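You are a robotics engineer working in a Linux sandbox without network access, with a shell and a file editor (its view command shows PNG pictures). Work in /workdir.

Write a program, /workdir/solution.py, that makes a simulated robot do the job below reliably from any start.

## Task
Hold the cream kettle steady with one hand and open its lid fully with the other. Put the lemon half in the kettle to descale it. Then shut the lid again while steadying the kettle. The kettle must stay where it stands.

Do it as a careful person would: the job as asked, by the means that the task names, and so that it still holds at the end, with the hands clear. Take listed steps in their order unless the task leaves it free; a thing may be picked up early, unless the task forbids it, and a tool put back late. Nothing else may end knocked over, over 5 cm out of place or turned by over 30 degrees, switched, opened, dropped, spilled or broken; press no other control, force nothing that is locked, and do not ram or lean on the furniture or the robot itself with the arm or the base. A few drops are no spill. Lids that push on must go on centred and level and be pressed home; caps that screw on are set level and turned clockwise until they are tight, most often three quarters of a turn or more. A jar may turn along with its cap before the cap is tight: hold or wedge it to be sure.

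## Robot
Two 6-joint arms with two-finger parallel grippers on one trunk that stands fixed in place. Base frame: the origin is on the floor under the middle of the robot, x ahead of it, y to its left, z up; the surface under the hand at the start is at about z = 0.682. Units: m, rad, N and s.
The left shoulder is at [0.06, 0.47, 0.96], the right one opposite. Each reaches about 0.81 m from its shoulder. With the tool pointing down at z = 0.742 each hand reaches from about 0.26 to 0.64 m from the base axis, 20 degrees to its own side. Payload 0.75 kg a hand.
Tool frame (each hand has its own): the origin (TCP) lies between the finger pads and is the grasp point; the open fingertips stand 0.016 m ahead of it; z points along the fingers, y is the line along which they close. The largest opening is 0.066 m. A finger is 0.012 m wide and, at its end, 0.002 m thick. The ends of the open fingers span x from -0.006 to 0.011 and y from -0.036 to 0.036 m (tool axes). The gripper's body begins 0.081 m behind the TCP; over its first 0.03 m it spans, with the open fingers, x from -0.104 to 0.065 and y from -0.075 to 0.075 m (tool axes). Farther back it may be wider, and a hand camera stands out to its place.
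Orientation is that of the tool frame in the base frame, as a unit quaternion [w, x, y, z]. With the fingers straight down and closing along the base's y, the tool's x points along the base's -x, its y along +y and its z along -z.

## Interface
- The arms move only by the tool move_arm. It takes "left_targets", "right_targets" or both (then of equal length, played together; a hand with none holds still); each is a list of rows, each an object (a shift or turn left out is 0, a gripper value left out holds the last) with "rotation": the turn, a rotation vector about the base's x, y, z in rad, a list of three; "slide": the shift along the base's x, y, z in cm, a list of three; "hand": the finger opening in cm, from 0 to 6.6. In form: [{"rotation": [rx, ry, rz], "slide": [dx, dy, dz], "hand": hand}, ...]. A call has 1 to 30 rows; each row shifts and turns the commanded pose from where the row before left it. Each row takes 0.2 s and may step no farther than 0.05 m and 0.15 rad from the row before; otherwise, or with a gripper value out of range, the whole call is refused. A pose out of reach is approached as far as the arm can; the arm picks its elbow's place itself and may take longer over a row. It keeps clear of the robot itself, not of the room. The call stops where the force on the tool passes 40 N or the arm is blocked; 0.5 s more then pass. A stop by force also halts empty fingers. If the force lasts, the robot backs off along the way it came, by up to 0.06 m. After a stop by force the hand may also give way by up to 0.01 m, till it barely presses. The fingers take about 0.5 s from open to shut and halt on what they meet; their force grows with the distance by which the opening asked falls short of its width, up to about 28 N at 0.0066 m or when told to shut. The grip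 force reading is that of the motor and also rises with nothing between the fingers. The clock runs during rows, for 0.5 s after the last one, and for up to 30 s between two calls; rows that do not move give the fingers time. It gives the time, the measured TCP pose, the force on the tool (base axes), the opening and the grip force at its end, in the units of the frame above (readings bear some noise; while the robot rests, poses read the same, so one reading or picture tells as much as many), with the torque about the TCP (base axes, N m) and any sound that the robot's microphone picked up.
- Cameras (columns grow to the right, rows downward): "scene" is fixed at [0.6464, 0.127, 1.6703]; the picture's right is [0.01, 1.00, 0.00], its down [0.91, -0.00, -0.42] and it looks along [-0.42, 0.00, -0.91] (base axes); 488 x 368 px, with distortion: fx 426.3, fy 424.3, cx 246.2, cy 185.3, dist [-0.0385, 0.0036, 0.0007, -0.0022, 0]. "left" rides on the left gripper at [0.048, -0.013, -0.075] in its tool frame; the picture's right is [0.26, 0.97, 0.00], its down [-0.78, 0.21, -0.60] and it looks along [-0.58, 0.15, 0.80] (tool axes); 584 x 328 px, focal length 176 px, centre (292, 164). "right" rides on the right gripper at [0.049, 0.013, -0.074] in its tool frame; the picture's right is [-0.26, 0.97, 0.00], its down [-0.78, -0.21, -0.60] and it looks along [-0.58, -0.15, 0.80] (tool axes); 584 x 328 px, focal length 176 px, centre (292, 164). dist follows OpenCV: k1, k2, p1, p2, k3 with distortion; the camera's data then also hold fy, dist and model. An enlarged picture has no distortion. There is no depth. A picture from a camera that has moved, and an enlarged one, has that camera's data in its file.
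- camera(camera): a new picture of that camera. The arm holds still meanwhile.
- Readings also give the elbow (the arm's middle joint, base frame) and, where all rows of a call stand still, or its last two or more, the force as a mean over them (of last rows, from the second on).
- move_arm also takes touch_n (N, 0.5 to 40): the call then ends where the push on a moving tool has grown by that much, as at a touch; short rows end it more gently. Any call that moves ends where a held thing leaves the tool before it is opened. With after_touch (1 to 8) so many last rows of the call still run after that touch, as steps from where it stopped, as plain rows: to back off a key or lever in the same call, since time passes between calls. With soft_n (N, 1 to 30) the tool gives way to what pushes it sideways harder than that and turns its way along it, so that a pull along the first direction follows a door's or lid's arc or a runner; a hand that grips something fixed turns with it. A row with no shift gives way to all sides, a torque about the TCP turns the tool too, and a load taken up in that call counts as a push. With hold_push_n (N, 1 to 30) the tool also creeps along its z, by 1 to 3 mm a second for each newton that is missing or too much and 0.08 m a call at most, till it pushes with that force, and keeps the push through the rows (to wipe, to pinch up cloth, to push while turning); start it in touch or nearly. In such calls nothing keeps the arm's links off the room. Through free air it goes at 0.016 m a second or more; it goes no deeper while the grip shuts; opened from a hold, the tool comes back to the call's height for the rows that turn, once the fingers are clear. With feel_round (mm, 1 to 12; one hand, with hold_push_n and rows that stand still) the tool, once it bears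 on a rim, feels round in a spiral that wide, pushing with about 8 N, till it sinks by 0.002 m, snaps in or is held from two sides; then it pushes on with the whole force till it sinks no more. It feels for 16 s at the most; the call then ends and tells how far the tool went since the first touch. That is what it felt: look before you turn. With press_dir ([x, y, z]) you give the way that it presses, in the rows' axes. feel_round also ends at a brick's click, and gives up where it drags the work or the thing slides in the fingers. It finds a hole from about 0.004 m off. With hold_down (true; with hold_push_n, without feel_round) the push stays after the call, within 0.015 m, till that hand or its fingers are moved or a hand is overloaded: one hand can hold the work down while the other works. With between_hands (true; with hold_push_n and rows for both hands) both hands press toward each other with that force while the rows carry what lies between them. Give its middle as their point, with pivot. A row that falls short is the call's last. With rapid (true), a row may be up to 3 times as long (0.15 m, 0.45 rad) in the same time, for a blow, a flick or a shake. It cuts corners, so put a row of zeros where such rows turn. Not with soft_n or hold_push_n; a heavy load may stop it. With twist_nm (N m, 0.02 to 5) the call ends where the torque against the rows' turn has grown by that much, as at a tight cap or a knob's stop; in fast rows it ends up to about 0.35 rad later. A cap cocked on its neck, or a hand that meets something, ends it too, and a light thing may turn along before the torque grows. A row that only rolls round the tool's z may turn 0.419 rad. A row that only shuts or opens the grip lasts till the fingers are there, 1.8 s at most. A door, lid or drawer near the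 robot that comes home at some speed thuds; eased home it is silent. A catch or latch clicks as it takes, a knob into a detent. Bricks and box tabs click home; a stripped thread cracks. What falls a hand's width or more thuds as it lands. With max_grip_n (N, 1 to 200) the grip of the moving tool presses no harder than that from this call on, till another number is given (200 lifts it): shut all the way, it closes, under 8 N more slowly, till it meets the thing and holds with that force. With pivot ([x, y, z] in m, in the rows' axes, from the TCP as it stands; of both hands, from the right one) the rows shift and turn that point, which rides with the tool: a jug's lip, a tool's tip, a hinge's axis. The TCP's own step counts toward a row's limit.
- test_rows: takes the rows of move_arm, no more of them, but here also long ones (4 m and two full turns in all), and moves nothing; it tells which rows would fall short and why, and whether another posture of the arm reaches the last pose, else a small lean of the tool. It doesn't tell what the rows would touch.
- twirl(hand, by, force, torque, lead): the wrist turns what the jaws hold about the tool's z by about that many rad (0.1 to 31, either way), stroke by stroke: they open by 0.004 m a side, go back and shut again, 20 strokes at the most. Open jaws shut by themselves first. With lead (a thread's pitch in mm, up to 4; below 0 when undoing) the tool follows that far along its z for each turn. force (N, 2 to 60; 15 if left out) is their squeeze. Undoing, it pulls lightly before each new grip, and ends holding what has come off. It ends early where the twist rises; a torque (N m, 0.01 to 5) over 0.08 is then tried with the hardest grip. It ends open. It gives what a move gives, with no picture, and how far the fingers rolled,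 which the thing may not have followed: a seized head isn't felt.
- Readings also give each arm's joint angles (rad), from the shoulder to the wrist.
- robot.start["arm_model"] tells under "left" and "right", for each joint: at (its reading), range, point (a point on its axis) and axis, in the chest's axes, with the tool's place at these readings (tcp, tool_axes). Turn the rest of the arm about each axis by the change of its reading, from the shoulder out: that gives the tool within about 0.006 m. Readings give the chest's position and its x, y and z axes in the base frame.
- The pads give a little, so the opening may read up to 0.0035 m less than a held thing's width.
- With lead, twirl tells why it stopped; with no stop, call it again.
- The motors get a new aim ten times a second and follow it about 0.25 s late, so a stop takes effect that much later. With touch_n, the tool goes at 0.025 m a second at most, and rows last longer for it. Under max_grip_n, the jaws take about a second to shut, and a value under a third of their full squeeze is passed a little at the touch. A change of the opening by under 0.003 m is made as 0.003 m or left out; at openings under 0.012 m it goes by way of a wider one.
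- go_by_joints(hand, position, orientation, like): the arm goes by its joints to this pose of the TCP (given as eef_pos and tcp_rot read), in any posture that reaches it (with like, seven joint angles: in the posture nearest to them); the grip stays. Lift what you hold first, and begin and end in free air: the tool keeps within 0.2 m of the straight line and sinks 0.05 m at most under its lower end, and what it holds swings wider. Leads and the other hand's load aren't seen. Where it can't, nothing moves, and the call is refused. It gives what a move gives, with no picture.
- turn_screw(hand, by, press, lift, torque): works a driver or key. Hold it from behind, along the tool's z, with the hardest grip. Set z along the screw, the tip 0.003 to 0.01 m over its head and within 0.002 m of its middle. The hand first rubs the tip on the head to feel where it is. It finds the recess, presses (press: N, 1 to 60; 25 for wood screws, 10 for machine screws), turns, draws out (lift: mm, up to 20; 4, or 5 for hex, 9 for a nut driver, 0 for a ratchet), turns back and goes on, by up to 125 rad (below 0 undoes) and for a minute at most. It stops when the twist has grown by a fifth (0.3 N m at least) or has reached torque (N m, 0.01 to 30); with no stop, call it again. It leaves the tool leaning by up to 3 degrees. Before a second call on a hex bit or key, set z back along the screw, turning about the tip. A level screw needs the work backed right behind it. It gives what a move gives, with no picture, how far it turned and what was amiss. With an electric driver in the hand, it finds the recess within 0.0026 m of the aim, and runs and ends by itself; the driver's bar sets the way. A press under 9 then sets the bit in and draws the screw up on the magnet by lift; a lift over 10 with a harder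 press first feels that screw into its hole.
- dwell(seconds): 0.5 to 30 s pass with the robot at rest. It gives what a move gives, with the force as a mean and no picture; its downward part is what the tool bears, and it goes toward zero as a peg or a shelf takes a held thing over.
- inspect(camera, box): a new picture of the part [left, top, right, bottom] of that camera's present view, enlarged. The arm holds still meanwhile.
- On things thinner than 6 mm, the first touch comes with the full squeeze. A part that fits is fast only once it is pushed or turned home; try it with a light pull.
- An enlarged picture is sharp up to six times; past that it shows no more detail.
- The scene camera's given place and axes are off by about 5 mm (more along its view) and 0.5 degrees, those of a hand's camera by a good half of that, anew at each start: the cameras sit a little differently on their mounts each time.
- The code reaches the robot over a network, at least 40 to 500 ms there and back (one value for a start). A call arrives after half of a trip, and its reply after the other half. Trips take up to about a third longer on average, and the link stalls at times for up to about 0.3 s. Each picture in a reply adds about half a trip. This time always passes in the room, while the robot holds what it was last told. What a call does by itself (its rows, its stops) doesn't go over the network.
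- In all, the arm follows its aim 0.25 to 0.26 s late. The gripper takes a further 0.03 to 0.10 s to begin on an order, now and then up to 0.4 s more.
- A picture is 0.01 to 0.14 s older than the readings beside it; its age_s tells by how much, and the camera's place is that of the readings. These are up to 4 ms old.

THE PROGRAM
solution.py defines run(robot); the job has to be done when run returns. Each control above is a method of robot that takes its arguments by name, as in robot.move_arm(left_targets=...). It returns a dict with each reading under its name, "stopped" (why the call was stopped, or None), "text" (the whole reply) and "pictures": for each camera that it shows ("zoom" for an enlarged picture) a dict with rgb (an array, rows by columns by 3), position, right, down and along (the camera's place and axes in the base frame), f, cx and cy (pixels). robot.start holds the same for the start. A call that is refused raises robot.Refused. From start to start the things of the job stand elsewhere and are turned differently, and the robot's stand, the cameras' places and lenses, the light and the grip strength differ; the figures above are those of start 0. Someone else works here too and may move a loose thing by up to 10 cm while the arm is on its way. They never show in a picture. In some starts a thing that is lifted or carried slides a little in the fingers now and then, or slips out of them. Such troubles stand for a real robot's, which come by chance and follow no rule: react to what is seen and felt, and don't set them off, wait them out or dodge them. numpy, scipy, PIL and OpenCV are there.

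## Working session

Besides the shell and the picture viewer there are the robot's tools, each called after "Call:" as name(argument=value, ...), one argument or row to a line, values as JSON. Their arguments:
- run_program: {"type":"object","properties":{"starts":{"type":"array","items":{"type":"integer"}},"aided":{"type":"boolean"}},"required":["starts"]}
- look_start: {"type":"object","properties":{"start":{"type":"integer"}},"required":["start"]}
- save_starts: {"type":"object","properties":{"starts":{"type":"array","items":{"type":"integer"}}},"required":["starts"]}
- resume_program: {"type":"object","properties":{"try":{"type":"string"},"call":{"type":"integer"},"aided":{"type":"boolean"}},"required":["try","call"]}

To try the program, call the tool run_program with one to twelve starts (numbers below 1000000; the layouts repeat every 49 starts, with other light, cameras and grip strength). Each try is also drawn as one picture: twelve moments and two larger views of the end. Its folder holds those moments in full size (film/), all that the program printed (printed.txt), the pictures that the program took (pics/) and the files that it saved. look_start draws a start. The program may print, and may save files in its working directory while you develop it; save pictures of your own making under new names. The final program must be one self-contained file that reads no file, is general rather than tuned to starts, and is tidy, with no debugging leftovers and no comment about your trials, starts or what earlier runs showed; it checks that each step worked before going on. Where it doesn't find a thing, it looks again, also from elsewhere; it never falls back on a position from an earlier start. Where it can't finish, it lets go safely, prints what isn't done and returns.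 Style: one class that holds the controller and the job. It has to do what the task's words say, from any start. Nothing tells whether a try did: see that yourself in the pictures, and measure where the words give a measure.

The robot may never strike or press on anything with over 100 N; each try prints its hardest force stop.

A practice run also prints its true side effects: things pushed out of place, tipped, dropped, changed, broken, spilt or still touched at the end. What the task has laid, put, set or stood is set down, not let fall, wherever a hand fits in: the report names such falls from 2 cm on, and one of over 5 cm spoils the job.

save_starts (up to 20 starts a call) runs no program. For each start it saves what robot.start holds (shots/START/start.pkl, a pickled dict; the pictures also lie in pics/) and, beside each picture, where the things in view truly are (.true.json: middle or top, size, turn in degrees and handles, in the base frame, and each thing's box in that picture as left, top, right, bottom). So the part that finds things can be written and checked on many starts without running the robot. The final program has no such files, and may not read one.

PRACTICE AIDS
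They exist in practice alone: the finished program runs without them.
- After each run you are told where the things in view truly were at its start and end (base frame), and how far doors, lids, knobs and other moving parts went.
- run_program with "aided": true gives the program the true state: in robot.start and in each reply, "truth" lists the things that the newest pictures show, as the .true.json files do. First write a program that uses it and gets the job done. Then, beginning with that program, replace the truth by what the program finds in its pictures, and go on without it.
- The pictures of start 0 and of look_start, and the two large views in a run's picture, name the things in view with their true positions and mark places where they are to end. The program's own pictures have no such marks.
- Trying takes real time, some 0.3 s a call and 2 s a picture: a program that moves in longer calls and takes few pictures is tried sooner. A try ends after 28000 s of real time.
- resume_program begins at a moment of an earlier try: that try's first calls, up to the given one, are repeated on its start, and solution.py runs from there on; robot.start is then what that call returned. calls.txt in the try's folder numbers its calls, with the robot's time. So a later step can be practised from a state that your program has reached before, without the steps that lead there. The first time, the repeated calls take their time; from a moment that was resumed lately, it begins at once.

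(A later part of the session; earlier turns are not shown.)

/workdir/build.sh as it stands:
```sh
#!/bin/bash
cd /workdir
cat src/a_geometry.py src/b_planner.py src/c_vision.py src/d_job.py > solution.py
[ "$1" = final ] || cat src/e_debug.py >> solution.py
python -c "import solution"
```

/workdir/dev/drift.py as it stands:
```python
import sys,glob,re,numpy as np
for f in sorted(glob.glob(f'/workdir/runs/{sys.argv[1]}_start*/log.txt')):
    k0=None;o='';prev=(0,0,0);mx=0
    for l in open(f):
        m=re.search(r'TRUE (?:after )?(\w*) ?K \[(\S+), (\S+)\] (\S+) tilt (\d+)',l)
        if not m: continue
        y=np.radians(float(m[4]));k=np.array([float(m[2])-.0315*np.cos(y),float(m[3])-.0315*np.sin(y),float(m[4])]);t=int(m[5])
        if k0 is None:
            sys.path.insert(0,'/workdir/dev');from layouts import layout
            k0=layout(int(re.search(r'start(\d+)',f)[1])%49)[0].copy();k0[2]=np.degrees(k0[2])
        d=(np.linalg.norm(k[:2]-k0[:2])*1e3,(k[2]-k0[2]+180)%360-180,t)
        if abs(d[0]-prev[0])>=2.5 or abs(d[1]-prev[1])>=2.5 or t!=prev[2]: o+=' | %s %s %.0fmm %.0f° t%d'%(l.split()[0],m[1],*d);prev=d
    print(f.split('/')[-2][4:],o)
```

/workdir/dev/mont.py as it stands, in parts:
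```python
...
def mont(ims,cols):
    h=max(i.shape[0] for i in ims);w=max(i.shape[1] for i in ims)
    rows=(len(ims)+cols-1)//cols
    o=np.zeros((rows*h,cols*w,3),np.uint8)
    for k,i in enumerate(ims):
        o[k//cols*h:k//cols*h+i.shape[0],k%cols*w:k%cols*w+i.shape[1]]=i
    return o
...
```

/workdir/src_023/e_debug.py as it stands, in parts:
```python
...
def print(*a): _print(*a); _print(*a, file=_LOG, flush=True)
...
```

```bash
cd /workdir && sed -n 1,330p src/d_job.py
```

```text
# ---------------------------------------------------------------- the job

PARK = {hand: inverse(hand, np.array([0.3, 0.45 * SIDE[hand], 1.1]), spin(1, np.pi - 0.29), 1) for hand in HANDS}
DRIFT = np.array([0.002, 0.003, 0.003, 0.005, 0.005, 0.005])  # of the joints' errors between two looks
ROW_SHARES = np.array([12.5, 12.5, 12.5, 12.5, 12.5, 7.5])  # rows for each joint's turn by a radian
LEMON_GRIP_N, FULL_GRIP_N = 10.0, 200.0


def mirrored(hand, joints):
    """The left arm counts its rolling joints the other way round."""
    return joints * np.where([True, False, False, True, False, True], -SIDE[hand], 1.0)


def believable(found):
    return found.score > 0.34 and found.count >= 24 and found.surprise < 60


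class KettleJob:
    """The controller of both arms, the estimate of the scene, and the steps of the job."""

    def __init__(self, robot):
        self.robot = robot
        self.mean, self.cov = np.zeros(len(STATE_SPREAD)), np.diag(STATE_SPREAD ** 2)
        self.joints, self.gap, self.force, self.sounds = {}, {}, {}, ""
        self.read(robot.start)
        self.aim = dict(self.joints)  # the commanded joints
        self.gripped_at = {}  # the joints at which each hand closed on what it holds
        self.near = set()  # the hands that are within the standoff of a thing
        self.carrier = self.carried_from = None  # the hand that has the lemon, and its joints at the pick
        self.left_over_mouth = False  # whether the lemon last left the fingers above the open kettle
        self.plan = self.overview = None

    # ------------------------------------------------------------ moving

    def read(self, reply):
        for hand in HANDS:
            self.joints[hand] = mirrored(hand, np.delete(reply[hand + "_joint angles"], 2))
            self.gap[hand] = reply[hand + "_finger_gap"]
            self.force[hand] = np.linalg.norm(reply[hand + "_ft_force"])
        self.sounds += " ".join(line for line in reply["text"].splitlines() if line.startswith("heard"))
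        stopped = reply["stopped"]
        if stopped:
            self.aim = {hand: joints + lag(hand, joints)[0] for hand, joints in self.joints.items()}
        if stopped and "left the tool" in stopped:
            self.lose_hold("left" if "(left" in stopped else "right")
        return stopped

    def lose_hold(self, hand):
        self.gripped_at.pop(hand, None)
        if hand == self.carrier:
            self.part_with_lemon()
        raise RuntimeError("the %s hand lost its hold" % hand)

    def part_with_lemon(self):
        place = in_kettle_axes(self.mean[KETTLE], self.tool(self.carrier)[0])
        self.carrier, self.left_over_mouth = None, np.linalg.norm(place[:2]) < RIM_RADIUS + 0.015

    def posture(self, hand):
        return self.joints[hand] + self.mean[SLACK[hand]]

    def tool(self, hand):
        return forward(hand, self.posture(hand))[:2]

    def balls(self, hand):
        return arm_balls(hand, self.posture(hand), self.gap[hand])

    def at_kettle(self, pose):
        return to_base(self.mean[KETTLE], *pose)

    def strain(self, hand):
        """How far something holds the tool back, beyond what weight and friction explain."""
        joints = self.joints[hand]
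        sag, play = lag(hand, joints)
        lead = self.aim[hand] - joints - sag
        return jacobian(hand, joints) @ (lead - np.clip(lead, -play, play))

    def drive(self, hand, goals, pace):
        """Command the joints through these readings, ahead by their lag; tells why it stopped."""
        aims, here = [self.aim[hand]], self.joints[hand]
        for goal in goals:
            (sag, play), step = lag(hand, goal), goal - here
            moving = np.abs(step) > 0.0015
            aim = goal + sag + np.where(moving, np.sign(step) * play, np.clip(aims[-1] - goal - sag, -play, play))
            start = np.clip(aims[-1], *np.sort([aim - step * moving, aim], axis=0))
            here = np.where(moving, goal, here)
            for first, last, stride in ((aims[-1], start, 0.03), (start, aim, pace)):
                length = np.linalg.norm(np.subtract(*forward(hand, np.array([first, last]))[0]))
                count = max(length / stride, np.abs(last - first) @ ROW_SHARES)
                aims += list(np.linspace(first, last, int(count + (0.5 if last is start else 1.0)) + 1)[1:])
        self.aim[hand] = aims[-1]
        positions, turns = forward(hand, np.array(aims))[:2]
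        rows = [{"slide": (100 * slide).tolist(), "rotation": turn_between(before, after).tolist()}
                for slide, before, after in zip(np.diff(positions, axis=0), turns, turns[1:])]
        for first in range(0, len(rows), 30):
            stopped = self.read(self.robot.move_arm(**{hand + "_targets": rows[first:first + 30]}))
            if stopped:
                return stopped
        return None

    def readings_for(self, hand, position, turn):
        """The joint readings that truly bring the tool to these poses in the present posture."""
        here = self.posture(hand)
        joints = inverse(hand, position, turn, np.sign(here[4]))
        if np.isnan(joints).any():
            raise RuntimeError("the %s hand cannot reach that far" % hand)
        return self.joints[hand] + (joints - here + np.pi) % (2 * np.pi) - np.pi

    def follow(self, hand, position, turn, pace=0.008):
        """Lead the tool through these poses; where it touches something, the soft joints give way."""
        self.drive_through(hand, self.readings_for(hand, position, turn).reshape(-1, 6), pace)

    def drive_through(self, hand, goals, pace):
        for _ in range(6):
            if not self.drive(hand, goals, pace):
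                return
            if not self.stretched(hand):
                break
            goals = goals[min(np.abs(goals - self.joints[hand]).sum(1).argmin() + 1, len(goals) - 1):]
        raise RuntimeError("the %s arm was stopped" % hand)

    def stretched(self, hand):
        """Near full reach the joints' friction alone can read as a force that stops a move."""
        return np.linalg.norm(forward(hand, self.joints[hand])[3] - SHOULDER[hand]) > 0.54

    def move(self, hand, position, turn, within=0.01, pace=0.015):
        """Go straight to a pose and correct what is left over, unless something is in the way."""
        start, start_turn = self.tool(hand)
        shares = np.linspace(0.0, 1.0, int(np.linalg.norm(position - start) / 0.03) + 2)[1:, None]
        turns = Rotation.from_rotvec(shares * turn_between(start_turn, turn)).as_matrix() @ start_turn
        self.follow(hand, start + shares * (position - start), turns, pace)
        for _ in range(3):
            miss = position - self.tool(hand)[0]
            if np.linalg.norm(miss) < within or np.linalg.norm(self.strain(hand)) > 0.004:
                break
            step = np.linalg.solve(jacobian(hand, self.posture(hand))[:, :3], miss)
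            self.drive(hand, [self.joints[hand] + np.pad(np.clip(step, -0.03, 0.03), (0, 3))], pace)
        if np.linalg.norm(position - self.tool(hand)[0]) > within + 0.008:
            raise RuntimeError("the %s hand did not get to its place" % hand)

    def lean(self, hand, force):
        """Push on what the hand grips with this force, given in kettle axes."""
        rest = self.gripped_at[hand]
        torques = jacobian(hand, rest).T @ turned(spin(2, self.mean[2]), force)
        return self.drive(hand, [rest + torques / STIFFNESS], 0.004)

    def ease(self, hand):
        """Stop pushing, and leave the arm where it is."""
        self.drive(hand, [self.joints[hand]], 0.004)

    def set_gap(self, hand, gap, grip_n=FULL_GRIP_N):
        self.read(self.robot.move_arm(**{hand + "_targets": [{"hand": 100 * gap}]}, max_grip_n=grip_n))

    def grip(self, hand, thing, least, most, grip_n=FULL_GRIP_N):
        self.set_gap(hand, 0.0, grip_n)
        if not least < self.gap[hand] < most:
            raise RuntimeError("the %s hand missed the %s" % (hand, thing))
        self.gripped_at[hand] = self.joints[hand]

    def routes(self, hand, target):
        """Ways through two raised postures to the target that keep clear of everything, best first."""
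        start = self.posture(hand)
        lift, fold, turn = grid([0.0, 0.2, 0.45], [0.0, 0.7], [0.0, 0.35 * SIDE[hand]])
        detours = np.pad(np.c_[turn, -lift, fold * lift], ((0, 0), (0, 3)))
        vias = [np.vstack([end + detours, np.r_[PARK[hand][:3], end[3:]]]) for end in (start, target)]
        routes = np.array([[start, first, second, target] for first in vias[0] for second in vias[1]])
        legs = np.diff(routes, axis=1)
        samples = routes[:, :3, None] + np.linspace(0.0, 1.0, 12)[:, None] * legs[:, :, None]
        balls = arm_balls(hand, samples, self.gap[hand])
        room = np.minimum(clearance(balls, self.mean[KETTLE], self.mean[LID]), room_between(balls, self.balls(OTHER[hand])))
        room = (room - LEMON_RADIUS * (BALLS < 2) * (hand == self.carrier)).min(-1)
        lengths = np.linalg.norm(legs * [3.0, 3.0, 2.0, 1.0, 1.0, 0.5], axis=-1)
        cost = (lengths * (1 + shortfall(room, 0.06, 0.012).mean(-1))).sum(1)
        needed = min(0.015, room[0, 0, 0] - 0.003, room[0, -1, -1] - 0.003)
        clear = (room.min((1, 2)) > needed) & (limit_room(routes[:, 1:3]).min(1) > -0.15)
        return [routes[k] for k in np.argsort(cost) if clear[k]]

    def swing_to(self, hand, joints):
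        """One short move by the joints to these readings."""
        sag, play = lag(hand, joints)
        aim = np.clip(joints + sag + np.sign(joints - self.joints[hand]) * play, JOINT_LOW + 0.02, JOINT_HIGH - 0.02)
        position, turn = forward(hand, aim)[:2]
        stopped = self.read(self.robot.go_by_joints(
            hand=hand, position=position.tolist(), orientation=np.roll(Rotation.from_matrix(turn).as_quat(), 1).tolist(),
            like=np.insert(mirrored(hand, aim), 2, 0.0).tolist()))
        if stopped:
            raise RuntimeError("the %s arm was stopped on its way" % hand)
        self.aim[hand] = aim

    def travel(self, hand, target):
        """Go round the kettle and the other arm to a posture."""
        for choice in range(4):
            routes = self.routes(hand, target)
            if len(routes) <= 3 * choice:
                break
            route = routes[3 * choice] - self.mean[SLACK[hand]]
            if hand == self.carrier:
                return self.drive_through(hand, resample(route, 13)[1:], 0.025)
            try:
                for start, end in zip(route, route[1:]):
                    count = int(np.ceil((np.abs(end - start) / [0.6, 0.6, 0.6, 0.9, 0.9, 1.6]).max() - 0.01))
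                    for joints in np.linspace(start, end, count + 1)[1:]:
                        self.swing_to(hand, joints)
                return
            except self.robot.Refused:
                continue
        raise RuntimeError("no free way for the %s arm" % hand)

    def back_off(self, hand, distance=STANDOFF):
        if hand in self.near:
            self.move(hand, *backed(*self.tool(hand), distance))
            self.near.discard(hand)

    def let_go(self, hand):
        """Give up what the hand holds without a jolt, and draw the hand back."""
        if hand == self.carrier:
            self.put_back(hand)
        if hand in self.gripped_at:
            self.drive(hand, [self.gripped_at.pop(hand)], 0.004)
        if self.gap[hand] < HANDLE_GAP - 0.004:
            self.set_gap(hand, HANDLE_GAP)
        self.back_off(hand)

    def park(self, hand):
        self.let_go(hand)
        if np.abs(self.posture(hand) - PARK[hand]).max() > 0.2:
            self.travel(hand, PARK[hand])

    # ------------------------------------------------------------ seeing

    def view(self, camera, picture=None):
        """A picture together with the arms' readings and the balls that may hide things in it."""
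        joints, gaps, carrier = dict(self.joints), dict(self.gap), self.carrier

        def obstacles(state):
            centres, radii = [], []
            for hand in HANDS:
                posture = joints[hand] + state[SLACK[hand]]
                shown = BALLS < (2 * len(FINGER_BALLS) if hand == camera else len(BALLS))
                centres.append(arm_balls(hand, posture, gaps[hand])[shown])
                radii.append(BALL_RADII[shown])
                if hand == carrier:
                    centres.append([forward(hand, posture)[0]])
                    radii.append([LEMON_RADIUS + 0.004])
            return np.concatenate(centres), np.concatenate(radii)

        picture = picture or self.robot.camera(camera=camera)["pictures"][camera]
        return SimpleNamespace(camera=camera, picture=picture, joints=joints.get(camera), gap=gaps.get(camera),
                               obstacles=obstacles)

    def close_view(self, point, radius):
        """An enlarged scene picture of the space round a point."""
        whole = SimpleNamespace(camera="scene", picture=self.robot.start["pictures"]["scene"])
        spots = pixels(self.mean, whole, point + radius * np.vstack([np.eye(3), -np.eye(3)]))
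        size = np.array(whole.picture["rgb"].shape[1::-1])
        low = np.clip(spots.min(0), 0, size - 40)
        box = np.r_[low, np.clip(spots.max(0), low + 40, size)].astype(int).tolist()
        return self.view("scene", self.robot.inspect(camera="scene", box=box)["pictures"]["zoom"])

    def doubt(self, part, spread):
        indices = np.arange(len(self.mean))[part]
        self.cov[indices, indices] += np.square(spread)

    def adopt(self, found):
        if believable(found):
            self.mean, self.cov = found.mean, (found.cov + found.cov.T) / 2
        return believable(found)

    def assume_lid(self, angle, spread=0.005):
        self.mean, self.cov = loosened(self.mean, self.cov, LID, angle, spread)

    def look(self, hand, model=kettle_outline):
        """Correct the estimate from a picture of this hand's camera; tells whether the thing is there."""
        view = self.view(hand)
        self.doubt(SLACK[hand], DRIFT)
        if model is lemon_outline:
            self.doubt(LEMON, [0.002, 0.002] + [0.15 * cut_side_up(self.mean[LEMON])] * 2 + [0.0])
            return self.adopt(fit(self.mean, self.cov, view, model)) or self.adopt(search_lemon(self.mean, self.cov, view))
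        if self.adopt(fit(self.mean, self.cov, view, model)):
            return True
        self.doubt(SLACK[hand], 4 * DRIFT)
        self.doubt(KETTLE, [0.005, 0.005, 0.05])
        return self.adopt(fit(self.mean, self.cov, view, model))

    def kettle_view(self):
        return self.close_view(self.at_kettle((np.array([0.02, 0.0, 0.17]), np.eye(3)))[0], 0.19)

    def lid_is_open(self):
        """The mouth is as dark as the lid, so it is the outline of the upright lid that tells."""
        view = self.kettle_view()
        self.doubt(KETTLE, [0.001, 0.001, 0.015])
        upright = fit(*loosened(self.mean, self.cov, LID, OPEN, 0.02), view, kettle_outline)
        if upright.score > 0.27 and upright.lid_weights.size >= 15 and upright.lid_weights.mean() > 0.19:
            self.adopt(upright)
            self.assume_lid(OPEN)
            return True
        if not self.adopt(fit(*loosened(self.mean, self.cov, LID, min(self.mean[LID], AJAR), 0.02), view, kettle_outline)):
            raise RuntimeError("the lid cannot be seen")
        return False

    def lid_angle(self, hand, guess, spread):
        """Measure the lid's angle with this hand's camera."""
        self.assume_lid(guess, spread)
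        self.look(hand)
        return self.mean[LID]

    def search(self, finder):
        """Look for a thing all over the counter; failing that, again with the arms aside and from their cameras."""
        if self.adopt(finder(self.mean, self.cov, self.view("scene"))):
            return True
        for hand in self.hands_in_leaving_order():
            self.park(hand)
            self.set_gap(hand, WIDE)
        return any(self.adopt(finder(self.mean, self.cov, self.view(camera))) for camera in ("scene",) + HANDS)

    def hands_in_leaving_order(self):
        return sorted(HANDS, key=lambda hand: self.plan is not None and hand == self.plan.hold.hand)

    def approach(self, plan, pose, gap, distances, model=kettle_outline):
        """Go to a grip's standoff and close in on `pose`, looking before each step; tells whether the thing stayed."""
        hand, planned = plan.hand, pose()[0]
        self.back_off(hand)
        standoff = inverse(hand, *backed(*pose(), STANDOFF), np.sign(plan.joints[0, 4]))
        fits = np.abs(standoff - plan.joints[0]).max() < 0.6
        if gap is not None and abs(gap - self.gap[hand]) > 0.002:
            self.set_gap(hand, gap)
        self.travel(hand, standoff if fits else plan.joints[0])
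        for step, distance in enumerate(distances):
            seen = self.look(hand, model) or (step > 0 and model is kettle_outline and self.gripped_at)
            if not seen or np.linalg.norm(pose()[0] - planned) > 0.03:
                return False
```

```bash
cd /workdir && sed -n 330,640p src/d_job.py; cat src/e_debug.py
```

```text
                return False
            self.near.add(hand)
            self.move(hand, *backed(*pose(), distance), within=0.0025 + distance / 10)
        return True

    def approach_kettle(self, plan, pose, gap, distances):
        if not self.approach(plan, lambda: self.at_kettle(pose), gap, distances):
            raise RuntimeError("the %s hand does not see the kettle where it was" % plan.hand)

    # ------------------------------------------------------------ the steps

    def survey(self):
        """Find the kettle, move the arms aside and measure their errors against it."""
        pictures = self.robot.start["pictures"]
        for hand in HANDS:
            self.adopt(fit(self.mean, self.cov, self.view(hand, pictures[hand]), finger_outline))
        self.mean[KETTLE] = [0.45, 0.1, 0.0]
        self.adopt(search_kettle(self.mean, self.cov, self.view("scene", pictures["scene"])))
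        for hand in HANDS:
            self.park(hand)
            self.adopt(fit(self.mean, self.cov, self.view(hand), finger_outline))
        self.overview = self.view("scene")
        self.find_kettle()

    def find_kettle(self):
        if not self.search(search_kettle):
            raise RuntimeError("the kettle was not found")
        if not self.lid_is_open():
            self.assume_lid(np.clip(self.mean[LID], 0.0, AJAR), 0.02)
        self.plan = plan_lid(self.mean[KETTLE])
        if self.plan is None:
            raise RuntimeError("the kettle's handle and lid are out of reach")

    def hold_kettle(self):
        plan = self.plan.hold
        if plan.hand not in self.gripped_at:
            self.park(OTHER[plan.hand])
            self.approach_kettle(plan, handle_pose(plan.grip), HANDLE_GAP, (0.035, 0.0))
            self.grip(plan.hand, "handle", 0.014, 0.032)
            self.doubt(KETTLE, [0.002, 0.002, 0.02])
            self.steady(0.0)

    def steady(self, pull):
        """Bear down on the handle, the harder the more the other hand pulls at the lid."""
        self.lean(self.plan.hold.hand, [-1.5 - 0.3 * pull, 0.0, -5.0 - 0.8 * pull])

    def grip_knob(self, lid):
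        plan = self.plan.knob
        standoff = SimpleNamespace(hand=plan.hand, joints=plan.joints[::-1] if lid > 1.0 else plan.joints)
        self.approach_kettle(standoff, knob_pose(plan.grip, lid), KNOB_GAP, (0.03, 0.0))
        self.grip(plan.hand, "knob", 0.015, 0.03)

    def swing_lid(self, start, end):
        """Lead the lid by its knob, a stretch at a time."""
        plan = self.plan.knob
        lids = np.linspace(start, end, int(abs(end - start) / 0.08) + 2)[1:]
        for stretch in np.array_split(lids, 1 + len(lids) // 5):
            self.follow(plan.hand, *self.at_kettle(knob_pose(plan.grip, stretch)))
            self.gripped_at[plan.hand] = self.joints[plan.hand]
            if self.gap[plan.hand] < 0.013:
                self.lose_hold(plan.hand)
            if np.linalg.norm(self.strain(plan.hand)) > 0.015:
                raise RuntimeError("the lid does not follow its knob")

    def free_catch(self):
        """Pull the knob up, harder by steps, till the lid comes."""
        hand = self.plan.knob.hand
        start = self.tool(hand)[0]
        for pull in np.arange(3.0, 34.0, 3.0):
            if pull > 6.0:
                self.steady(pull - 6.0)
            self.lean(hand, [0.1 * pull, 0.0, pull])
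            if self.gap[hand] < 0.013:
                break
            if (self.tool(hand)[0] - start)[2] > 0.005:
                self.steady(0.0)
                return
        raise RuntimeError("the lid's catch did not give")

    def get_under_lid(self):
        """Slip the lower finger into the slot in front of the lid; where it is held back, aim lower or higher."""
        plan = self.plan.fork
        hand = plan.hand
        entry, under = fork_pose(plan.grip, FORK_LIDS[0], tip=SLOT), fork_pose(plan.grip, FORK_LIDS[0])
        self.approach_kettle(plan, backed(*entry, 0.012), WIDE, (0.025, 0.0))
        for shift in (0.0, 0.003, -0.003, 0.006):
            shift = shift * plan.grip["flip"] * entry[1][:, 1]
            self.look(hand)
            self.move(hand, *self.at_kettle(backed(entry[0] + shift, entry[1], 0.006)), within=0.0015)
            inside = self.at_kettle((under[0] + shift, under[1]))
            self.follow(hand, *inside, 0.004)
            if (inside[0] - self.tool(hand)[0]) @ inside[1][:, 2] < 0.004:
                return
            self.move(hand, *self.at_kettle(backed(*entry, 0.014)))
        raise RuntimeError("the finger did not get under the lid")

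    def lift_with_finger(self):
        plan = self.plan.fork
        self.follow(plan.hand, *self.at_kettle(fork_pose(plan.grip, np.linspace(FORK_LIDS[0], FORK_LIDS[2], 7)[1:])))
        self.follow(plan.hand, *self.at_kettle(fork_pose(plan.grip, np.linspace(FORK_LIDS[2], FORK_LIDS[-1], 12)[1:])))
        self.assume_lid(OPEN, 0.05)
        self.back_off(plan.hand)

    def open_lid(self):
        if self.mean[LID] > 1.0:
            return
        opener = self.plan.knob.hand
        self.hold_kettle()
        self.grip_knob(self.mean[LID] if self.mean[LID] > AJAR / 2 else 0.0)
        self.free_catch()
        if self.plan.fork:
            self.swing_lid(UNLATCHED, AJAR + 0.03)
            self.assume_lid(AJAR, 0.02)
            self.let_go(opener)
            self.get_under_lid()
            self.lift_with_finger()
        else:
            self.swing_lid(0.1, OPEN + 0.02)
            self.assume_lid(OPEN, 0.05)
            self.let_go(opener)
        self.park(opener)
        if not self.lid_is_open():
            raise RuntimeError("the lid did not stay open")

    def pick_lemon(self, plan):
        """Tells whether the hand got the lemon."""
        hand = plan.hand
        if not self.approach(plan, lambda: raised(*lemon_pose(plan.grip, self.mean[LEMON]), 0.006), WIDE,
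                             (0.04, 0.01, 0.0), lemon_outline):
            return False
        self.follow(hand, *lemon_pose(plan.grip, self.mean[LEMON]), 0.004)
        self.ease(hand)
        self.set_gap(hand, 0.0, LEMON_GRIP_N)
        if not 0.04 < self.gap[hand] < 0.058:
            self.set_gap(hand, WIDE)
            return False
        self.carrier, self.carried_from = hand, self.posture(hand)
        return True

    def check_lemon(self, hand):
        if self.gap[hand] < 0.018:
            self.lose_hold(hand)

    def release_lemon(self, gap):
        hand = self.carrier
        self.part_with_lemon()
        self.set_gap(hand, gap)

    def put_back(self, hand):
        """Set the lemon down where it was picked up."""
        if self.gap[hand] < 0.018:
            return self.part_with_lemon()
        pose = forward(hand, self.carried_from)[:2]
        if np.linalg.norm(self.tool(hand)[0] - pose[0]) > 0.07:
            self.back_off(hand, 0.05)
            self.travel(hand, inverse(hand, *raised(*pose, 0.06), np.sign(self.carried_from[4])))
        self.near.add(hand)
        self.move(hand, *raised(*pose, 0.005), within=0.004)
        self.follow(hand, *pose, 0.004)
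        self.release_lemon(WIDE)

    def shift_lemon(self, plan):
        """Leave the lemon where it is easy to take; set on its edge, it rolls onto its peel."""
        hand = plan.hand
        positions, turns = shift_poses(plan.grip, self.mean[LEMON])
        self.follow(hand, positions[:-1], turns[:-1], 0.015)
        self.check_lemon(hand)
        self.follow(hand, positions[-1], turns[-1], 0.004)
        self.release_lemon(WIDE)

    def drop_lemon(self, plan):
        hand = plan.hand
        self.move(hand, *raised(*self.tool(hand), 0.06))
        self.near.discard(hand)
        self.check_lemon(hand)
        self.approach_kettle(plan, drop_pose(plan.grip, False), None, (0.04, 0.0))
        self.check_lemon(hand)
        self.look(hand)
        self.move(hand, *self.at_kettle(drop_pose(plan.grip)), within=0.003, pace=0.008)
        self.check_lemon(hand)
        self.release_lemon(DROP_GAP)
        self.read(self.robot.dwell(seconds=0.5))
        self.move(hand, *self.at_kettle(drop_pose(plan.grip, False)), within=0.004)

    def move_lemon(self):
        """Take the lemon into the kettle or to a better place; tells whether it was let go in the kettle's mouth."""
        holder = self.plan.hold.hand
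        plan = plan_lemon(self.mean[KETTLE], self.mean[LEMON], counter_corner(self.mean, self.overview),
                          holder if holder in self.gripped_at else None, self.balls(holder))
        if plan is None:
            raise RuntimeError("the lemon is out of reach")
        hand, dropped = plan.pick.hand, False
        if not plan.holding:
            self.clear()
        if not self.lid_is_open():
            self.open_lid()
        elif self.pick_lemon(plan.pick):
            try:
                if plan.drop:
                    self.drop_lemon(plan.drop)
                    dropped = True
                else:
                    self.shift_lemon(plan.pick)
            except RuntimeError as trouble:
                if self.carrier:
                    raise
                print("Setback with the lemon: %s" % trouble)
        if hand not in self.gripped_at:
            self.park(hand)
        return dropped

    def put_lemon_in(self):
        """The water hides the lemon: it is in once it has left the fingers over the mouth and is not on the counter."""
        for _ in range(14):
            if not self.search(search_lemon):
                if self.left_over_mouth:
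                    return
                raise RuntimeError("the lemon was not found")
            self.adopt(search_lemon(self.mean, self.cov, self.close_view(lemon_frame(self.mean[LEMON])[0], 0.08)))
            if self.move_lemon() and not self.adopt(search_lemon(self.mean, self.cov, self.view("scene"))):
                return
        raise RuntimeError("no hand could take the lemon to the kettle")

    def lower_with_fingers(self):
        """Hook the open lid with the upper finger, then let it ride down on the lower one."""
        plan = self.plan.fork
        hand, gap = plan.hand, plan.grip["gap"]
        standoff = SimpleNamespace(hand=hand, joints=plan.joints[::-1])
        self.approach_kettle(standoff, backed(*fork_pose(plan.grip, OPEN, gap), 0.003), WIDE, (0.045, 0.0))
        self.set_gap(hand, gap)
        self.follow(hand, *self.at_kettle(fork_pose(plan.grip, np.linspace(OPEN, FORK_LIDS[-3], 8)[1:], gap)))
        self.set_gap(hand, WIDE)
        self.follow(hand, *self.at_kettle(fork_pose(plan.grip, np.linspace(FORK_LIDS[-3], FORK_LIDS[0], 12)[1:])))
        self.follow(hand, *self.at_kettle(backed(*fork_pose(plan.grip, FORK_LIDS[0], tip=SLOT), 0.01)), 0.004)
        self.assume_lid(AJAR, 0.02)
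        self.back_off(hand)
        if self.lid_is_open():
            raise RuntimeError("the finger did not hook the lid")

    def press_home(self):
        hand = self.plan.knob.hand
        for push in np.arange(4.0, 35.0, 3.0):
            if self.lean(hand, [-0.2 * push, 0.0, -push]) or "click" in self.sounds:
                break
        self.gripped_at[hand] = self.joints[hand]
        return "click" in self.sounds

    def shut_lid(self):
        opener, self.sounds = self.plan.knob.hand, ""
        self.hold_kettle()
        if self.lid_is_open():
            if self.plan.fork:
                self.lower_with_fingers()
                self.grip_knob(AJAR)
            else:
                self.grip_knob(OPEN)
                self.swing_lid(OPEN, AJAR + 0.02)
        else:
            self.assume_lid(AJAR, 0.02)
            self.grip_knob(AJAR)
        clicked = self.press_home()
        self.let_go(opener)
        if self.lid_angle(opener, AJAR / 2, 0.03) > AJAR / 2 and not clicked:
            raise RuntimeError("the lid did not latch")
        self.assume_lid(0.0)

    def clear(self):
        for hand in self.hands_in_leaving_order():
            self.park(hand)

    def recover(self):
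        """Let go of everything and take stock."""
        self.clear()
        if self.plan:
            self.find_kettle()

    def run(self):
        steps = [("find the kettle", self.survey), ("open the lid", self.open_lid),
                 ("put the lemon half in the kettle", self.put_lemon_in), ("shut the lid", self.shut_lid),
                 ("move the hands clear", self.clear)]
        setbacks = 0
        while steps and setbacks < 6:
            try:
                if setbacks:
                    self.recover()
                while steps:
                    steps[0][1]()
                    steps.pop(0)
            except (RuntimeError, self.robot.Refused) as trouble:
                print("Setback while trying to %s: %s" % (steps[0][0], trouble))
                setbacks += 1
        if steps:
            self.give_up()
        print("Not done: " + ", ".join(name for name, _ in steps) if steps else "Done.")

    def give_up(self):
        for hand in self.hands_in_leaving_order():
            try:
                self.park(hand)
            except (RuntimeError, self.robot.Refused) as trouble:
                print("The %s hand is not clear: %s" % (hand, trouble))


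def run(robot):
    KettleJob(robot).run()


import time as _t, pickle as _p
np.set_printoptions(precision=3, suppress=True, linewidth=200)
_LOG = open('log.txt', 'w'); _print = print
def print(*a): _print(*a); _print(*a, file=_LOG, flush=True)
class Debug(KettleJob):
    n = 0; depth = 0; last = None; rec = []; ctx = ''; views = []; tr = None
    def log(s, *a): _print('%5.0f' % s.last.get('time', 0), ' ' * s.depth, *a, flush=True, file=_LOG)
    def read(s, reply):
        s.last = reply; st = reply['stopped']
        h = [l for l in reply['text'].splitlines() if l.startswith('heard')]
        if st or h: s.log('!!', (st or '')[:75], h, {k: round(float(np.linalg.norm(reply[k + '_ft_force']))) for k in HANDS})
        try: return KettleJob.read(s, reply)
        finally:
            if hasattr(s, 'gripped_at'): s.rec.append(dict(t=reply.get('time'), aim=dict(s.aim), q=dict(s.joints), f=dict(s.force), st=st, ctx=s.ctx, held=list(s.gripped_at), gap=dict(s.gap), fv={k: (reply[k + '_ft_force'], reply[k + '_wrist_torque']) for k in HANDS}))
    def truth(s, tag=''):
        if 'truth' not in s.robot.start: return
        th = {t['name']: t for t in s.robot.camera(camera='scene')['truth']}; o = tag; s.tr = th
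        if 'kettle' in th: k = th['kettle']; o += ' K %s %s tilt %s' % (k['centre'][:2], k['yaw'], k['tilt'])
        if 'kettle lid' in th: o += ' lid %s' % th['kettle lid']['now']
        if 'lemon half' in th: k = th['lemon half']; o += ' L %s tilt %s' % (k['centre'], k['tilt'])
        s.log('TRUE', o)
    def view(s, camera, picture=None):
        s.v = v = KettleJob.view(s, camera, picture); s.n += 1
        pic = dict(v.picture); pic['rgb'] = cv2.imencode('.png', pic['rgb'])[1]
        s.views.append(dict(n=s.n, camera=camera, picture=pic, joints=dict(s.joints), gaps=dict(s.gap), carrier=s.carrier, mean=s.mean.copy(), cov=s.cov.copy(), truth=s.tr))
        return v
    def adopt(s, f):
        ok = KettleJob.adopt(s, f); v = s.v
        if f.score:
            s.log('see %d %s %.2f n%d s%.0f %s K %s lid %.1f L %s' % (s.n, v.camera, f.score, f.count, f.surprise, ('ok' if ok else 'BAD') + (' lw%.2f' % f.lid_weights.mean() if f.lid_weights.size else ''), f.mean[:3], np.degrees(f.mean[3]), f.mean[4:9]), np.round(f.mean[SLACK[v.camera]] * 1e3) if v.camera != 'scene' else '')
        else: s.log('see %d %s nothing' % (s.n, v.camera))
        im = (255 * (v.picture['rgb'][:, :, ::-1] / 255.) ** .7).astype(np.uint8).copy(); st = f.mean if f.score else s.mean
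        for m, c in ((kettle_outline, (0, 0, 255)), (lemon_outline, (255, 0, 0))) + (((finger_outline, (0, 255, 0)),) if v.camera != 'scene' else ()):
            for u in visible_outline(st, v, m)[1]: cv2.circle(im, (int(u[0] * 16 - 8), int(u[1] * 16 - 8)), 12, c, -1, shift=4)
        cv2.imwrite('v%02d.jpg' % s.n, im)
        return ok
    def move(s, hand, p, t, **k):
        c = s.calls; KettleJob.move(s, hand, p, t, **k)
        s.log('move', hand[0], 'err', np.round((s.tool(hand)[0] - p) * 1e3, 1), 'calls', s.calls - c, 'F%.0f' % s.force[hand], 'strain %.1f' % (1e3 * np.linalg.norm(s.strain(hand))))
    calls = 0
    def drive(s, *a):
        s.calls += 1; s.ctx = ('drive', a[0], a[2] if len(a) > 2 else 0)
        try: return KettleJob.drive(s, *a)
        finally: s.ctx = ''
    def swing_to(s, h, j):
        try: KettleJob.swing_to(s, h, j)
        except s.robot.Refused as e: s.log('!! refused', s.joints[h], j, str(e)[:200]); raise
        s.rec[-1].update(aim=dict(s.aim), ctx=('swing', h, 0))
    def lean(s, hand, f):
        r = KettleJob.lean(s, hand, f)
        s.log('lean', hand[0], np.array(f), 'moved', np.round((forward(hand, s.joints[hand])[0] - forward(hand, s.gripped_at[hand])[0]) @ spin(2, s.mean[2]) * 1e3, 1), 'F%.0f' % s.force[hand], 'gap', s.gap[hand]); return r
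    def set_gap(s, hand, gap, *a):
        KettleJob.set_gap(s, hand, gap, *a); s.log('gap', hand[0], gap, '->', s.gap[hand], s.last[hand + '_grasp_force'])
    def follow(s, hand, p, t, pace=0.008):
        KettleJob.follow(s, hand, p, t, pace)
        if pace != 0.015: s.log('follow', hand[0], 'err', np.round((s.tool(hand)[0] - p.reshape(-1, 3)[-1]) @ spin(2, s.mean[2]) * 1e3, 1), 'F%.0f' % s.force[hand], 'strain', np.round(s.strain(hand) @ spin(2, s.mean[2]) * 1e3, 1)); s.truth()
    def approach(s, plan, *a):
        if not hasattr(plan, 'grip'): s.log('knob', {k: round(float(v), 2) for k, v in s.plan.knob.grip.items()})
        if hasattr(plan, 'grip'): s.log('plan', plan.hand, '%.1f' % plan.cost, {k: round(float(np.degrees(v) if k in ('azimuth', 'elevation', 'pitch', 'skew', 'last_pitch', 'veer', 'roll', 'dip') else v), 3) for k, v in plan.grip.items()})
        return KettleJob.approach(s, plan, *a)
def _wrap(name):
    def f(s, *a):
        s.log('>', name); s.depth += 1
        try: return getattr(KettleJob, name)(s, *a)
        finally: s.depth -= 1; s.truth('after ' + name)
    setattr(Debug, name, f)
for _n in 'hold_kettle grip_knob free_catch get_under_lid lift_with_finger open_lid pick_lemon shift_lemon drop_lemon lower_with_fingers press_home shut_lid recover'.split(): _wrap(_n)
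def run(robot):
    t = _t.time(); d = Debug(robot)
    try: d.run()
    finally: _p.dump(d.rec, open('rec.pkl', 'wb')); _p.dump(d.views, open('views.pkl', 'wb')); print('real %.0f s, robot %.0f s' % (_t.time() - t, d.last['time']))
```

```bash
cd /workdir && ./build.sh && python dev/drift.py 023 && grep -n -A16 "> get_under_lid" runs/023_start1/log.txt | cut -c1-220 | head -60; grep -n -A12 "> lift_with_finger" runs/023_start*/log.txt | cut -c1-200 | grep -E "follow|TRUE" | head -80
```

```text
start0  | 45 free_catch 4mm -2° t1 | 51  1mm 0° t0
start1  | 79  8mm -6° t0
start12  | 52 free_catch 4mm -1° t0 | 70  1mm 1° t2 | 84 open_lid 4mm 0° t0
start15  | 50 free_catch 3mm -1° t1 | 56  1mm -1° t0 | 250  1mm 1° t1 | 260  1mm 1° t0
start19 
start29 
start36 
start40 
start44 
start48  | 45 free_catch 3mm 0° t0 | 54  1mm 0° t1 | 60 open_lid 3mm 0° t0
start5  | 78  1mm 0° t1 | 82 lift_with_finger 0mm 0° t0
start7  | 45 free_catch 9mm -1° t0 | 50  6mm 0° t2 | 56  4mm 2° t3 | 69 open_lid 9mm 0° t0
39:   57   > get_under_lid
40-   57    plan right 4.0 {'pitch': 38.0, 'skew': 12.0, 'last_pitch': 42.0, 'veer': 15.0, 'roll': 30.0, 'lever': 0.055, 'aside': 0.0, 'gap': 0.05, 'flip': 1.0}
41-   58    gap r 0.066 -> 0.0658 0.1
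42-   63    see 13 right 0.55 n166 s1 ok lw0.46 K [0.441 0.085 0.041] lid 2.8 L [0. 0. 0. 0. 0.] [ -0. -10.  14.  21. -20.  13.]
43-   66    move r err [ 0.4 -0.8  0.4] calls 1 F21 strain 0.8
44-   66    see 14 right 0.54 n140 s0 ok lw0.43 K [0.441 0.086 0.042] lid 2.7 L [0. 0. 0. 0. 0.] [ -0.  -8.  12.  19. -22.  16.]
45-   68    move r err [0.9 0.5 1.6] calls 1 F23 strain 0.5
46-   68    see 15 right 0.51 n128 s1 ok lw0.41 K [0.441 0.086 0.041] lid 2.5 L [0. 0. 0. 0. 0.] [  0.  -7.  10.  18. -23.  20.]
47-   69    move r err [ 0.2 -0.  -1.1] calls 1 F24 strain 0.2
48-   71    follow r err [-1.3  1.3  3.2] F25 strain [ 1.4 -1.1 -2.8]
49-   71    TRUE  K [0.472, 0.083] 2.0 tilt 0 lid 2.9 L [0.399, -0.261, 0.695] tilt 0
50-   71   TRUE after get_under_lid K [0.472, 0.083] 2.0 tilt 0 lid 2.9 L [0.399, -0.261, 0.695] tilt 0
51-   71   > lift_with_finger
52-   73    follow r err [-5.   1.   2.3] F23 strain [ 4.  -1.9  1. ]
53-   73    TRUE  K [0.472, 0.083] 2.0 tilt 0 lid 22.7 L [0.399, -0.261, 0.695] tilt 0
54-   79    follow r err [-7.1 12.4 43.5] F25 strain [  9.5  -7.3 -34.8]
55-   79    TRUE  K [0.472, 0.088] -3.0 tilt 0 lid 78.4 L [0.399, -0.261, 0.695] tilt 0
runs/023_start1/log.txt-52-   73    follow r err [-5.   1.   2.3] F23 strain [ 4.  -1.9  1. ]
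runs/023_start1/log.txt-53-   73    TRUE  K [0.472, 0.083] 2.0 tilt 0 lid 22.7 L [0.399, -0.261, 0.695] tilt 0
runs/023_start1/log.txt-54-   79    follow r err [-7.1 12.4 43.5] F25 strain [  9.5  -7.3 -34.8]
runs/023_start1/log.txt-55-   79    TRUE  K [0.472, 0.088] -3.0 tilt 0 lid 78.4 L [0.399, -0.261, 0.695] tilt 0
runs/023_start1/log.txt-57-   83   TRUE after lift_with_finger K [0.472, 0.088] -4.0 tilt 0 lid 81.9 L [0.399, -0.261, 0.695] tilt 0
runs/023_start1/log.txt-59-   89  TRUE after open_lid K [0.472, 0.088] -4.0 tilt 0 lid 81.8 L [0.399, -0.261, 0.695] tilt 0
runs/023_start19/log.txt-52-   84    follow l err [-0.5 -0.3 -1.7] F8 strain [0.6 0.3 1.7]
runs/023_start19/log.txt-53-   84    TRUE  K [0.479, -0.073] -95.0 tilt 0 lid 27.0 L [0.368, -0.248, 0.695] tilt 0
runs/023_start19/log.txt-54-   90    follow l err [-2.1  0.6 -1.8] F30 strain [ 1.6 -1.5  0.6]
runs/023_start19/log.txt-55-   90    TRUE  K [0.479, -0.073] -95.0 tilt 0 lid 82.0 L [0.368, -0.248, 0.695] tilt 0
runs/023_start19/log.txt-57-   94   TRUE after lift_with_finger K [0.479, -0.073] -95.0 tilt 0 lid 81.9 L [0.368, -0.248, 0.695] tilt 0
runs/023_start19/log.txt-59-   99  TRUE after open_lid K [0.479, -0.073] -95.0 tilt 0 lid 81.9 L [0.368, -0.248, 0.695] tilt 0
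runs/023_start5/log.txt-52-   70    follow r err [ 0.7  1.5 -2.3] F8 strain [ 0.1 -0.6  2.4]
runs/023_start5/log.txt-53-   70    TRUE  K [0.475, 0.042] 84.0 tilt 0 lid 25.8 L [0.551, -0.177, 0.695] tilt 0
runs/023_start5/log.txt-54-   78    follow r err [-5.  -5.4 -4.6] F32 strain [4.3 5.8 0.5]
runs/023_start5/log.txt-55-   78    TRUE  K [0.476, 0.043] 84.0 tilt 1 lid 82.0 L [0.551, -0.177, 0.695] tilt 0
runs/023_start5/log.txt-57-   82   TRUE after lift_with_finger K [0.476, 0.042] 84.0 tilt 0 lid 81.8 L [0.551, -0.177, 0.695] tilt 0
runs/023_start5/log.txt-59-   86  TRUE after open_lid K [0.476, 0.042] 84.0 tilt 0 lid 81.8 L [0.551, -0.177, 0.695] tilt 0
```

```bash
cd /workdir && for s in 0 1 5 7 12 15 19 29 36 40 44 48; do echo "== $s"; grep -E "plan .*last_pitch" runs/023_start$s/log.txt | head -1 | cut -c1-200; awk '/> get_under_lid/{f=1} /after lift_with_finger/{f=0} f' runs/023_start$s/log.txt | grep -E "follow|TRUE  K" | cut -c1-110; done; ls runs/023_start1/film runs/023_start1 | head -60
```

```text
== 0
== 1
   57    plan right 4.0 {'pitch': 38.0, 'skew': 12.0, 'last_pitch': 42.0, 'veer': 15.0, 'roll': 30.0, 'lever': 0.055, 'aside': 0.0, 'gap': 0.05, 'flip': 1.0}
   71    follow r err [-1.3  1.3  3.2] F25 strain [ 1.4 -1.1 -2.8]
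   71    TRUE  K [0.472, 0.083] 2.0 tilt 0 lid 2.9 L [0.399, -0.261, 0.695] tilt 0
   73    follow r err [-5.   1.   2.3] F23 strain [ 4.  -1.9  1. ]
   73    TRUE  K [0.472, 0.083] 2.0 tilt 0 lid 22.7 L [0.399, -0.261, 0.695] tilt 0
   79    follow r err [-7.1 12.4 43.5] F25 strain [  9.5  -7.3 -34.8]
   79    TRUE  K [0.472, 0.088] -3.0 tilt 0 lid 78.4 L [0.399, -0.261, 0.695] tilt 0
== 5
   52    plan right 4.5 {'pitch': 38.0, 'skew': -12.0, 'last_pitch': 42.0, 'veer': -15.0, 'roll': -0.0, 'lever': 0.055, 'aside': -0.018, 'gap': 0.05, 'flip': 1.0}
   66    follow r err [ 1.7 -0.5  3.5] F18 strain [ 0.7  0.1 -0.5]
   66    TRUE  K [0.475, 0.042] 84.0 tilt 0 lid 3.1 L [0.551, -0.177, 0.695] tilt 0
   70    follow r err [ 0.7  1.5 -2.3] F8 strain [ 0.1 -0.6  2.4]
   70    TRUE  K [0.475, 0.042] 84.0 tilt 0 lid 25.8 L [0.551, -0.177, 0.695] tilt 0
   78    follow r err [-5.  -5.4 -4.6] F32 strain [4.3 5.8 0.5]
   78    TRUE  K [0.476, 0.043] 84.0 tilt 1 lid 82.0 L [0.551, -0.177, 0.695] tilt 0
== 7
== 12
== 15
== 19
   61    plan left 4.5 {'pitch': 38.0, 'skew': 12.0, 'last_pitch': 42.0, 'veer': 15.0, 'roll': 30.0, 'lever': 0.055, 'aside': 0.0, 'gap': 0.05, 'flip': -1.0}
   80    follow l err [-0.6 -0.   0.6] F22 strain [ 0.7  0.1 -0.5]
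   80    TRUE  K [0.479, -0.073] -95.0 tilt 0 lid 2.9 L [0.368, -0.248, 0.695] tilt 0
   84    follow l err [-0.5 -0.3 -1.7] F8 strain [0.6 0.3 1.7]
   84    TRUE  K [0.479, -0.073] -95.0 tilt 0 lid 27.0 L [0.368, -0.248, 0.695] tilt 0
   90    follow l err [-2.1  0.6 -1.8] F30 strain [ 1.6 -1.5  0.6]
   90    TRUE  K [0.479, -0.073] -95.0 tilt 0 lid 82.0 L [0.368, -0.248, 0.695] tilt 0
== 29
== 36
== 40
== 44
== 48
runs/023_start1:
calls.txt
film
film.png
log.txt
pics
printed.txt
rec.pkl
solution.py
v01.jpg
v02.jpg
v03.jpg
v04.jpg
v05.jpg
v07.jpg
v08.jpg
v09.jpg
v10.jpg
v11.jpg
v12.jpg
v13.jpg
v14.jpg
v15.jpg
v16.jpg
v17.jpg
v18.jpg
v19.jpg
v20.jpg
v21.jpg
v22.jpg
v23.jpg
v24.jpg
v25.jpg
v26.jpg
v27.jpg
v28.jpg
v29.jpg
v30.jpg
v31.jpg
v32.jpg
v33.jpg
v34.jpg
v35.jpg
v36.jpg
v37.jpg
v38.jpg
v39.jpg
views.pkl

runs/023_start1/film:
00_0s.png
01_29s.png
02_49s.png
03_71s.png
04_89s.png
05_111s.png
06_127s.png
07_153s.png
08_192s.png
09_222s.png
```

```bash
cd /workdir && grep -n -A14 "> lower_with_fingers" runs/023_start1/log.txt | cut -c1-170; ls runs/023_start1/pics | head -100 | tr '\n' ' '; cat dev/mont.py
```

```text
116:  180   > lower_with_fingers
117-  180    knob {'azimuth': 4.61, 'elevation': 0.52, 'follow': 0.0, 'flip': 1.0, 'sweep': 0.2}
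118-  183    gap r 0.066 -> 0.066 0.1
119-  189    see 34 right 0.48 n191 s2 ok lw0.40 K [ 0.442  0.09  -0.059] lid 82.0 L [ 0.42  -0.197 -0.042 -0.274  1.   ] [ -1.  -7.  10.  16. -36.  29.]
120-  192    move r err [ 0.4 -0.4  0.6] calls 1 F21 strain 0.6
121-  192    see 35 right 0.47 n173 s1 ok lw0.36 K [ 0.442  0.091 -0.059] lid 81.9 L [ 0.42  -0.197 -0.042 -0.274  1.   ] [ -1.  -5.  10.  16. -35.  32.]
122-  194    move r err [-0.1 -1.1  0.4] calls 1 F27 strain 1.2
123-  195    gap r 0.05 -> 0.05 0.1
124-  198    follow r err [ 0.2 -0.8  1.8] F26 strain [-0.2  0.8 -1.8]
125-  198    TRUE  K [0.472, 0.088] -4.0 tilt 0 lid 48.8 L [0.452, 0.101, 0.709] tilt 180
126-  199    gap r 0.066 -> 0.066 0.0
127-  204    follow r err [0.  0.1 2.1] F30 strain [ 0.3 -0.3 -2.1]
128-  204    TRUE  K [0.472, 0.088] -4.0 tilt 0 lid 2.9 L [0.452, 0.101, 0.709] tilt 180
129-  206    follow r err [ 0.3 -0.8  0.4] F30 strain [-0.4  0.4  0.4]
130-  206    TRUE  K [0.472, 0.088] -4.0 tilt 0 lid 2.9 L [0.452, 0.101, 0.709] tilt 180
000_left.json 000_left.png 000_right.json 000_right.png 000_scene.json 000_scene.png 004_left.json 004_left.png 007_right.json 007_right.png 008_scene.json 008_scene.png 009_scene.json 009_scene.png 010_zoom.json 010_zoom.png 017_left.json 017_left.png 019_left.json 019_left.png 024_scene.json 024_scene.png 028_right.json 028_right.png 031_right.json 031_right.png 034_scene.json 034_scene.png 041_scene.json 041_scene.png 043_scene.json 043_scene.png 053_right.json 053_right.png 055_right.json 055_right.png 058_right.json 058_right.png 061_scene.json 061_scene.png 062_scene.json 062_scene.png 064_scene.json 064_scene.png 067_scene.json 067_scene.png 069_scene.json 069_scene.png 074_zoom.json 074_zoom.png 075_scene.json 075_scene.png 076_scene.json 076_scene.png 077_zoom.json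 077_zoom.png 078_zoom.json 078_zoom.png 085_right.json 085_right.png 087_right.json 087_right.png 090_right.json 090_right.png 093_scene.json 093_scene.png 096_scene.json 096_scene.png 102_scene.json 102_scene.png 104_scene.json 104_scene.png 111_scene.json 111_scene.png 112_zoom.json 112_zoom.png 113_zoom.json 113_zoom.png 116_right.json 116_right.png 118_right.json 118_right.png 121_right.json 121_right.png 124_scene.json 124_scene.png 127_scene.json 127_scene.png 132_right.json 132_right.png 134_right.json 134_right.png 136_right.json 136_right.png 138_scene.json 138_scene.png 142_scene.json 142_scene.png 146_scene.json 146_scene.png import sys,cv2,numpy as np
def mont(ims,cols):
    h=max(i.shape[0] for i in ims);w=max(i.shape[1] for i in ims)
    rows=(len(ims)+cols-1)//cols
    o=np.zeros((rows*h,cols*w,3),np.uint8)
    for k,i in enumerate(ims):
        o[k//cols*h:k//cols*h+i.shape[0],k%cols*w:k%cols*w+i.shape[1]]=i
    return o
if __name__=='__main__':
    out=sys.argv[1];cols=int(sys.argv[2])
    ims=[]
    for f in sys.argv[3:]:
        i=cv2.imread(f);cv2.putText(i,f[-32:],(3,12),0,0.45,(0,255,255),1);ims.append(i)
    cv2.imwrite(out,mont(ims,cols))
```

```bash
cd /workdir && python - <<'E'
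import cv2,numpy as np,sys
sys.path.insert(0,'dev')
from mont import mont
ims=[]
for f in ['132_right','134_right','055_right','058_right']:
    try:
        i=cv2.imread('runs/023_start1/pics/%s.png'%f)
        i=(255*(i/255.)**.45).astype(np.uint8)
        ims.append(cv2.resize(i[20:300,130:460],None,fx=2.2,fy=2.2,interpolation=cv2.INTER_CUBIC))
    except Exception as e: print(e)
cv2.imwrite('/tmp/a.png',mont(ims,2))
E
```

```text
(no output)
```

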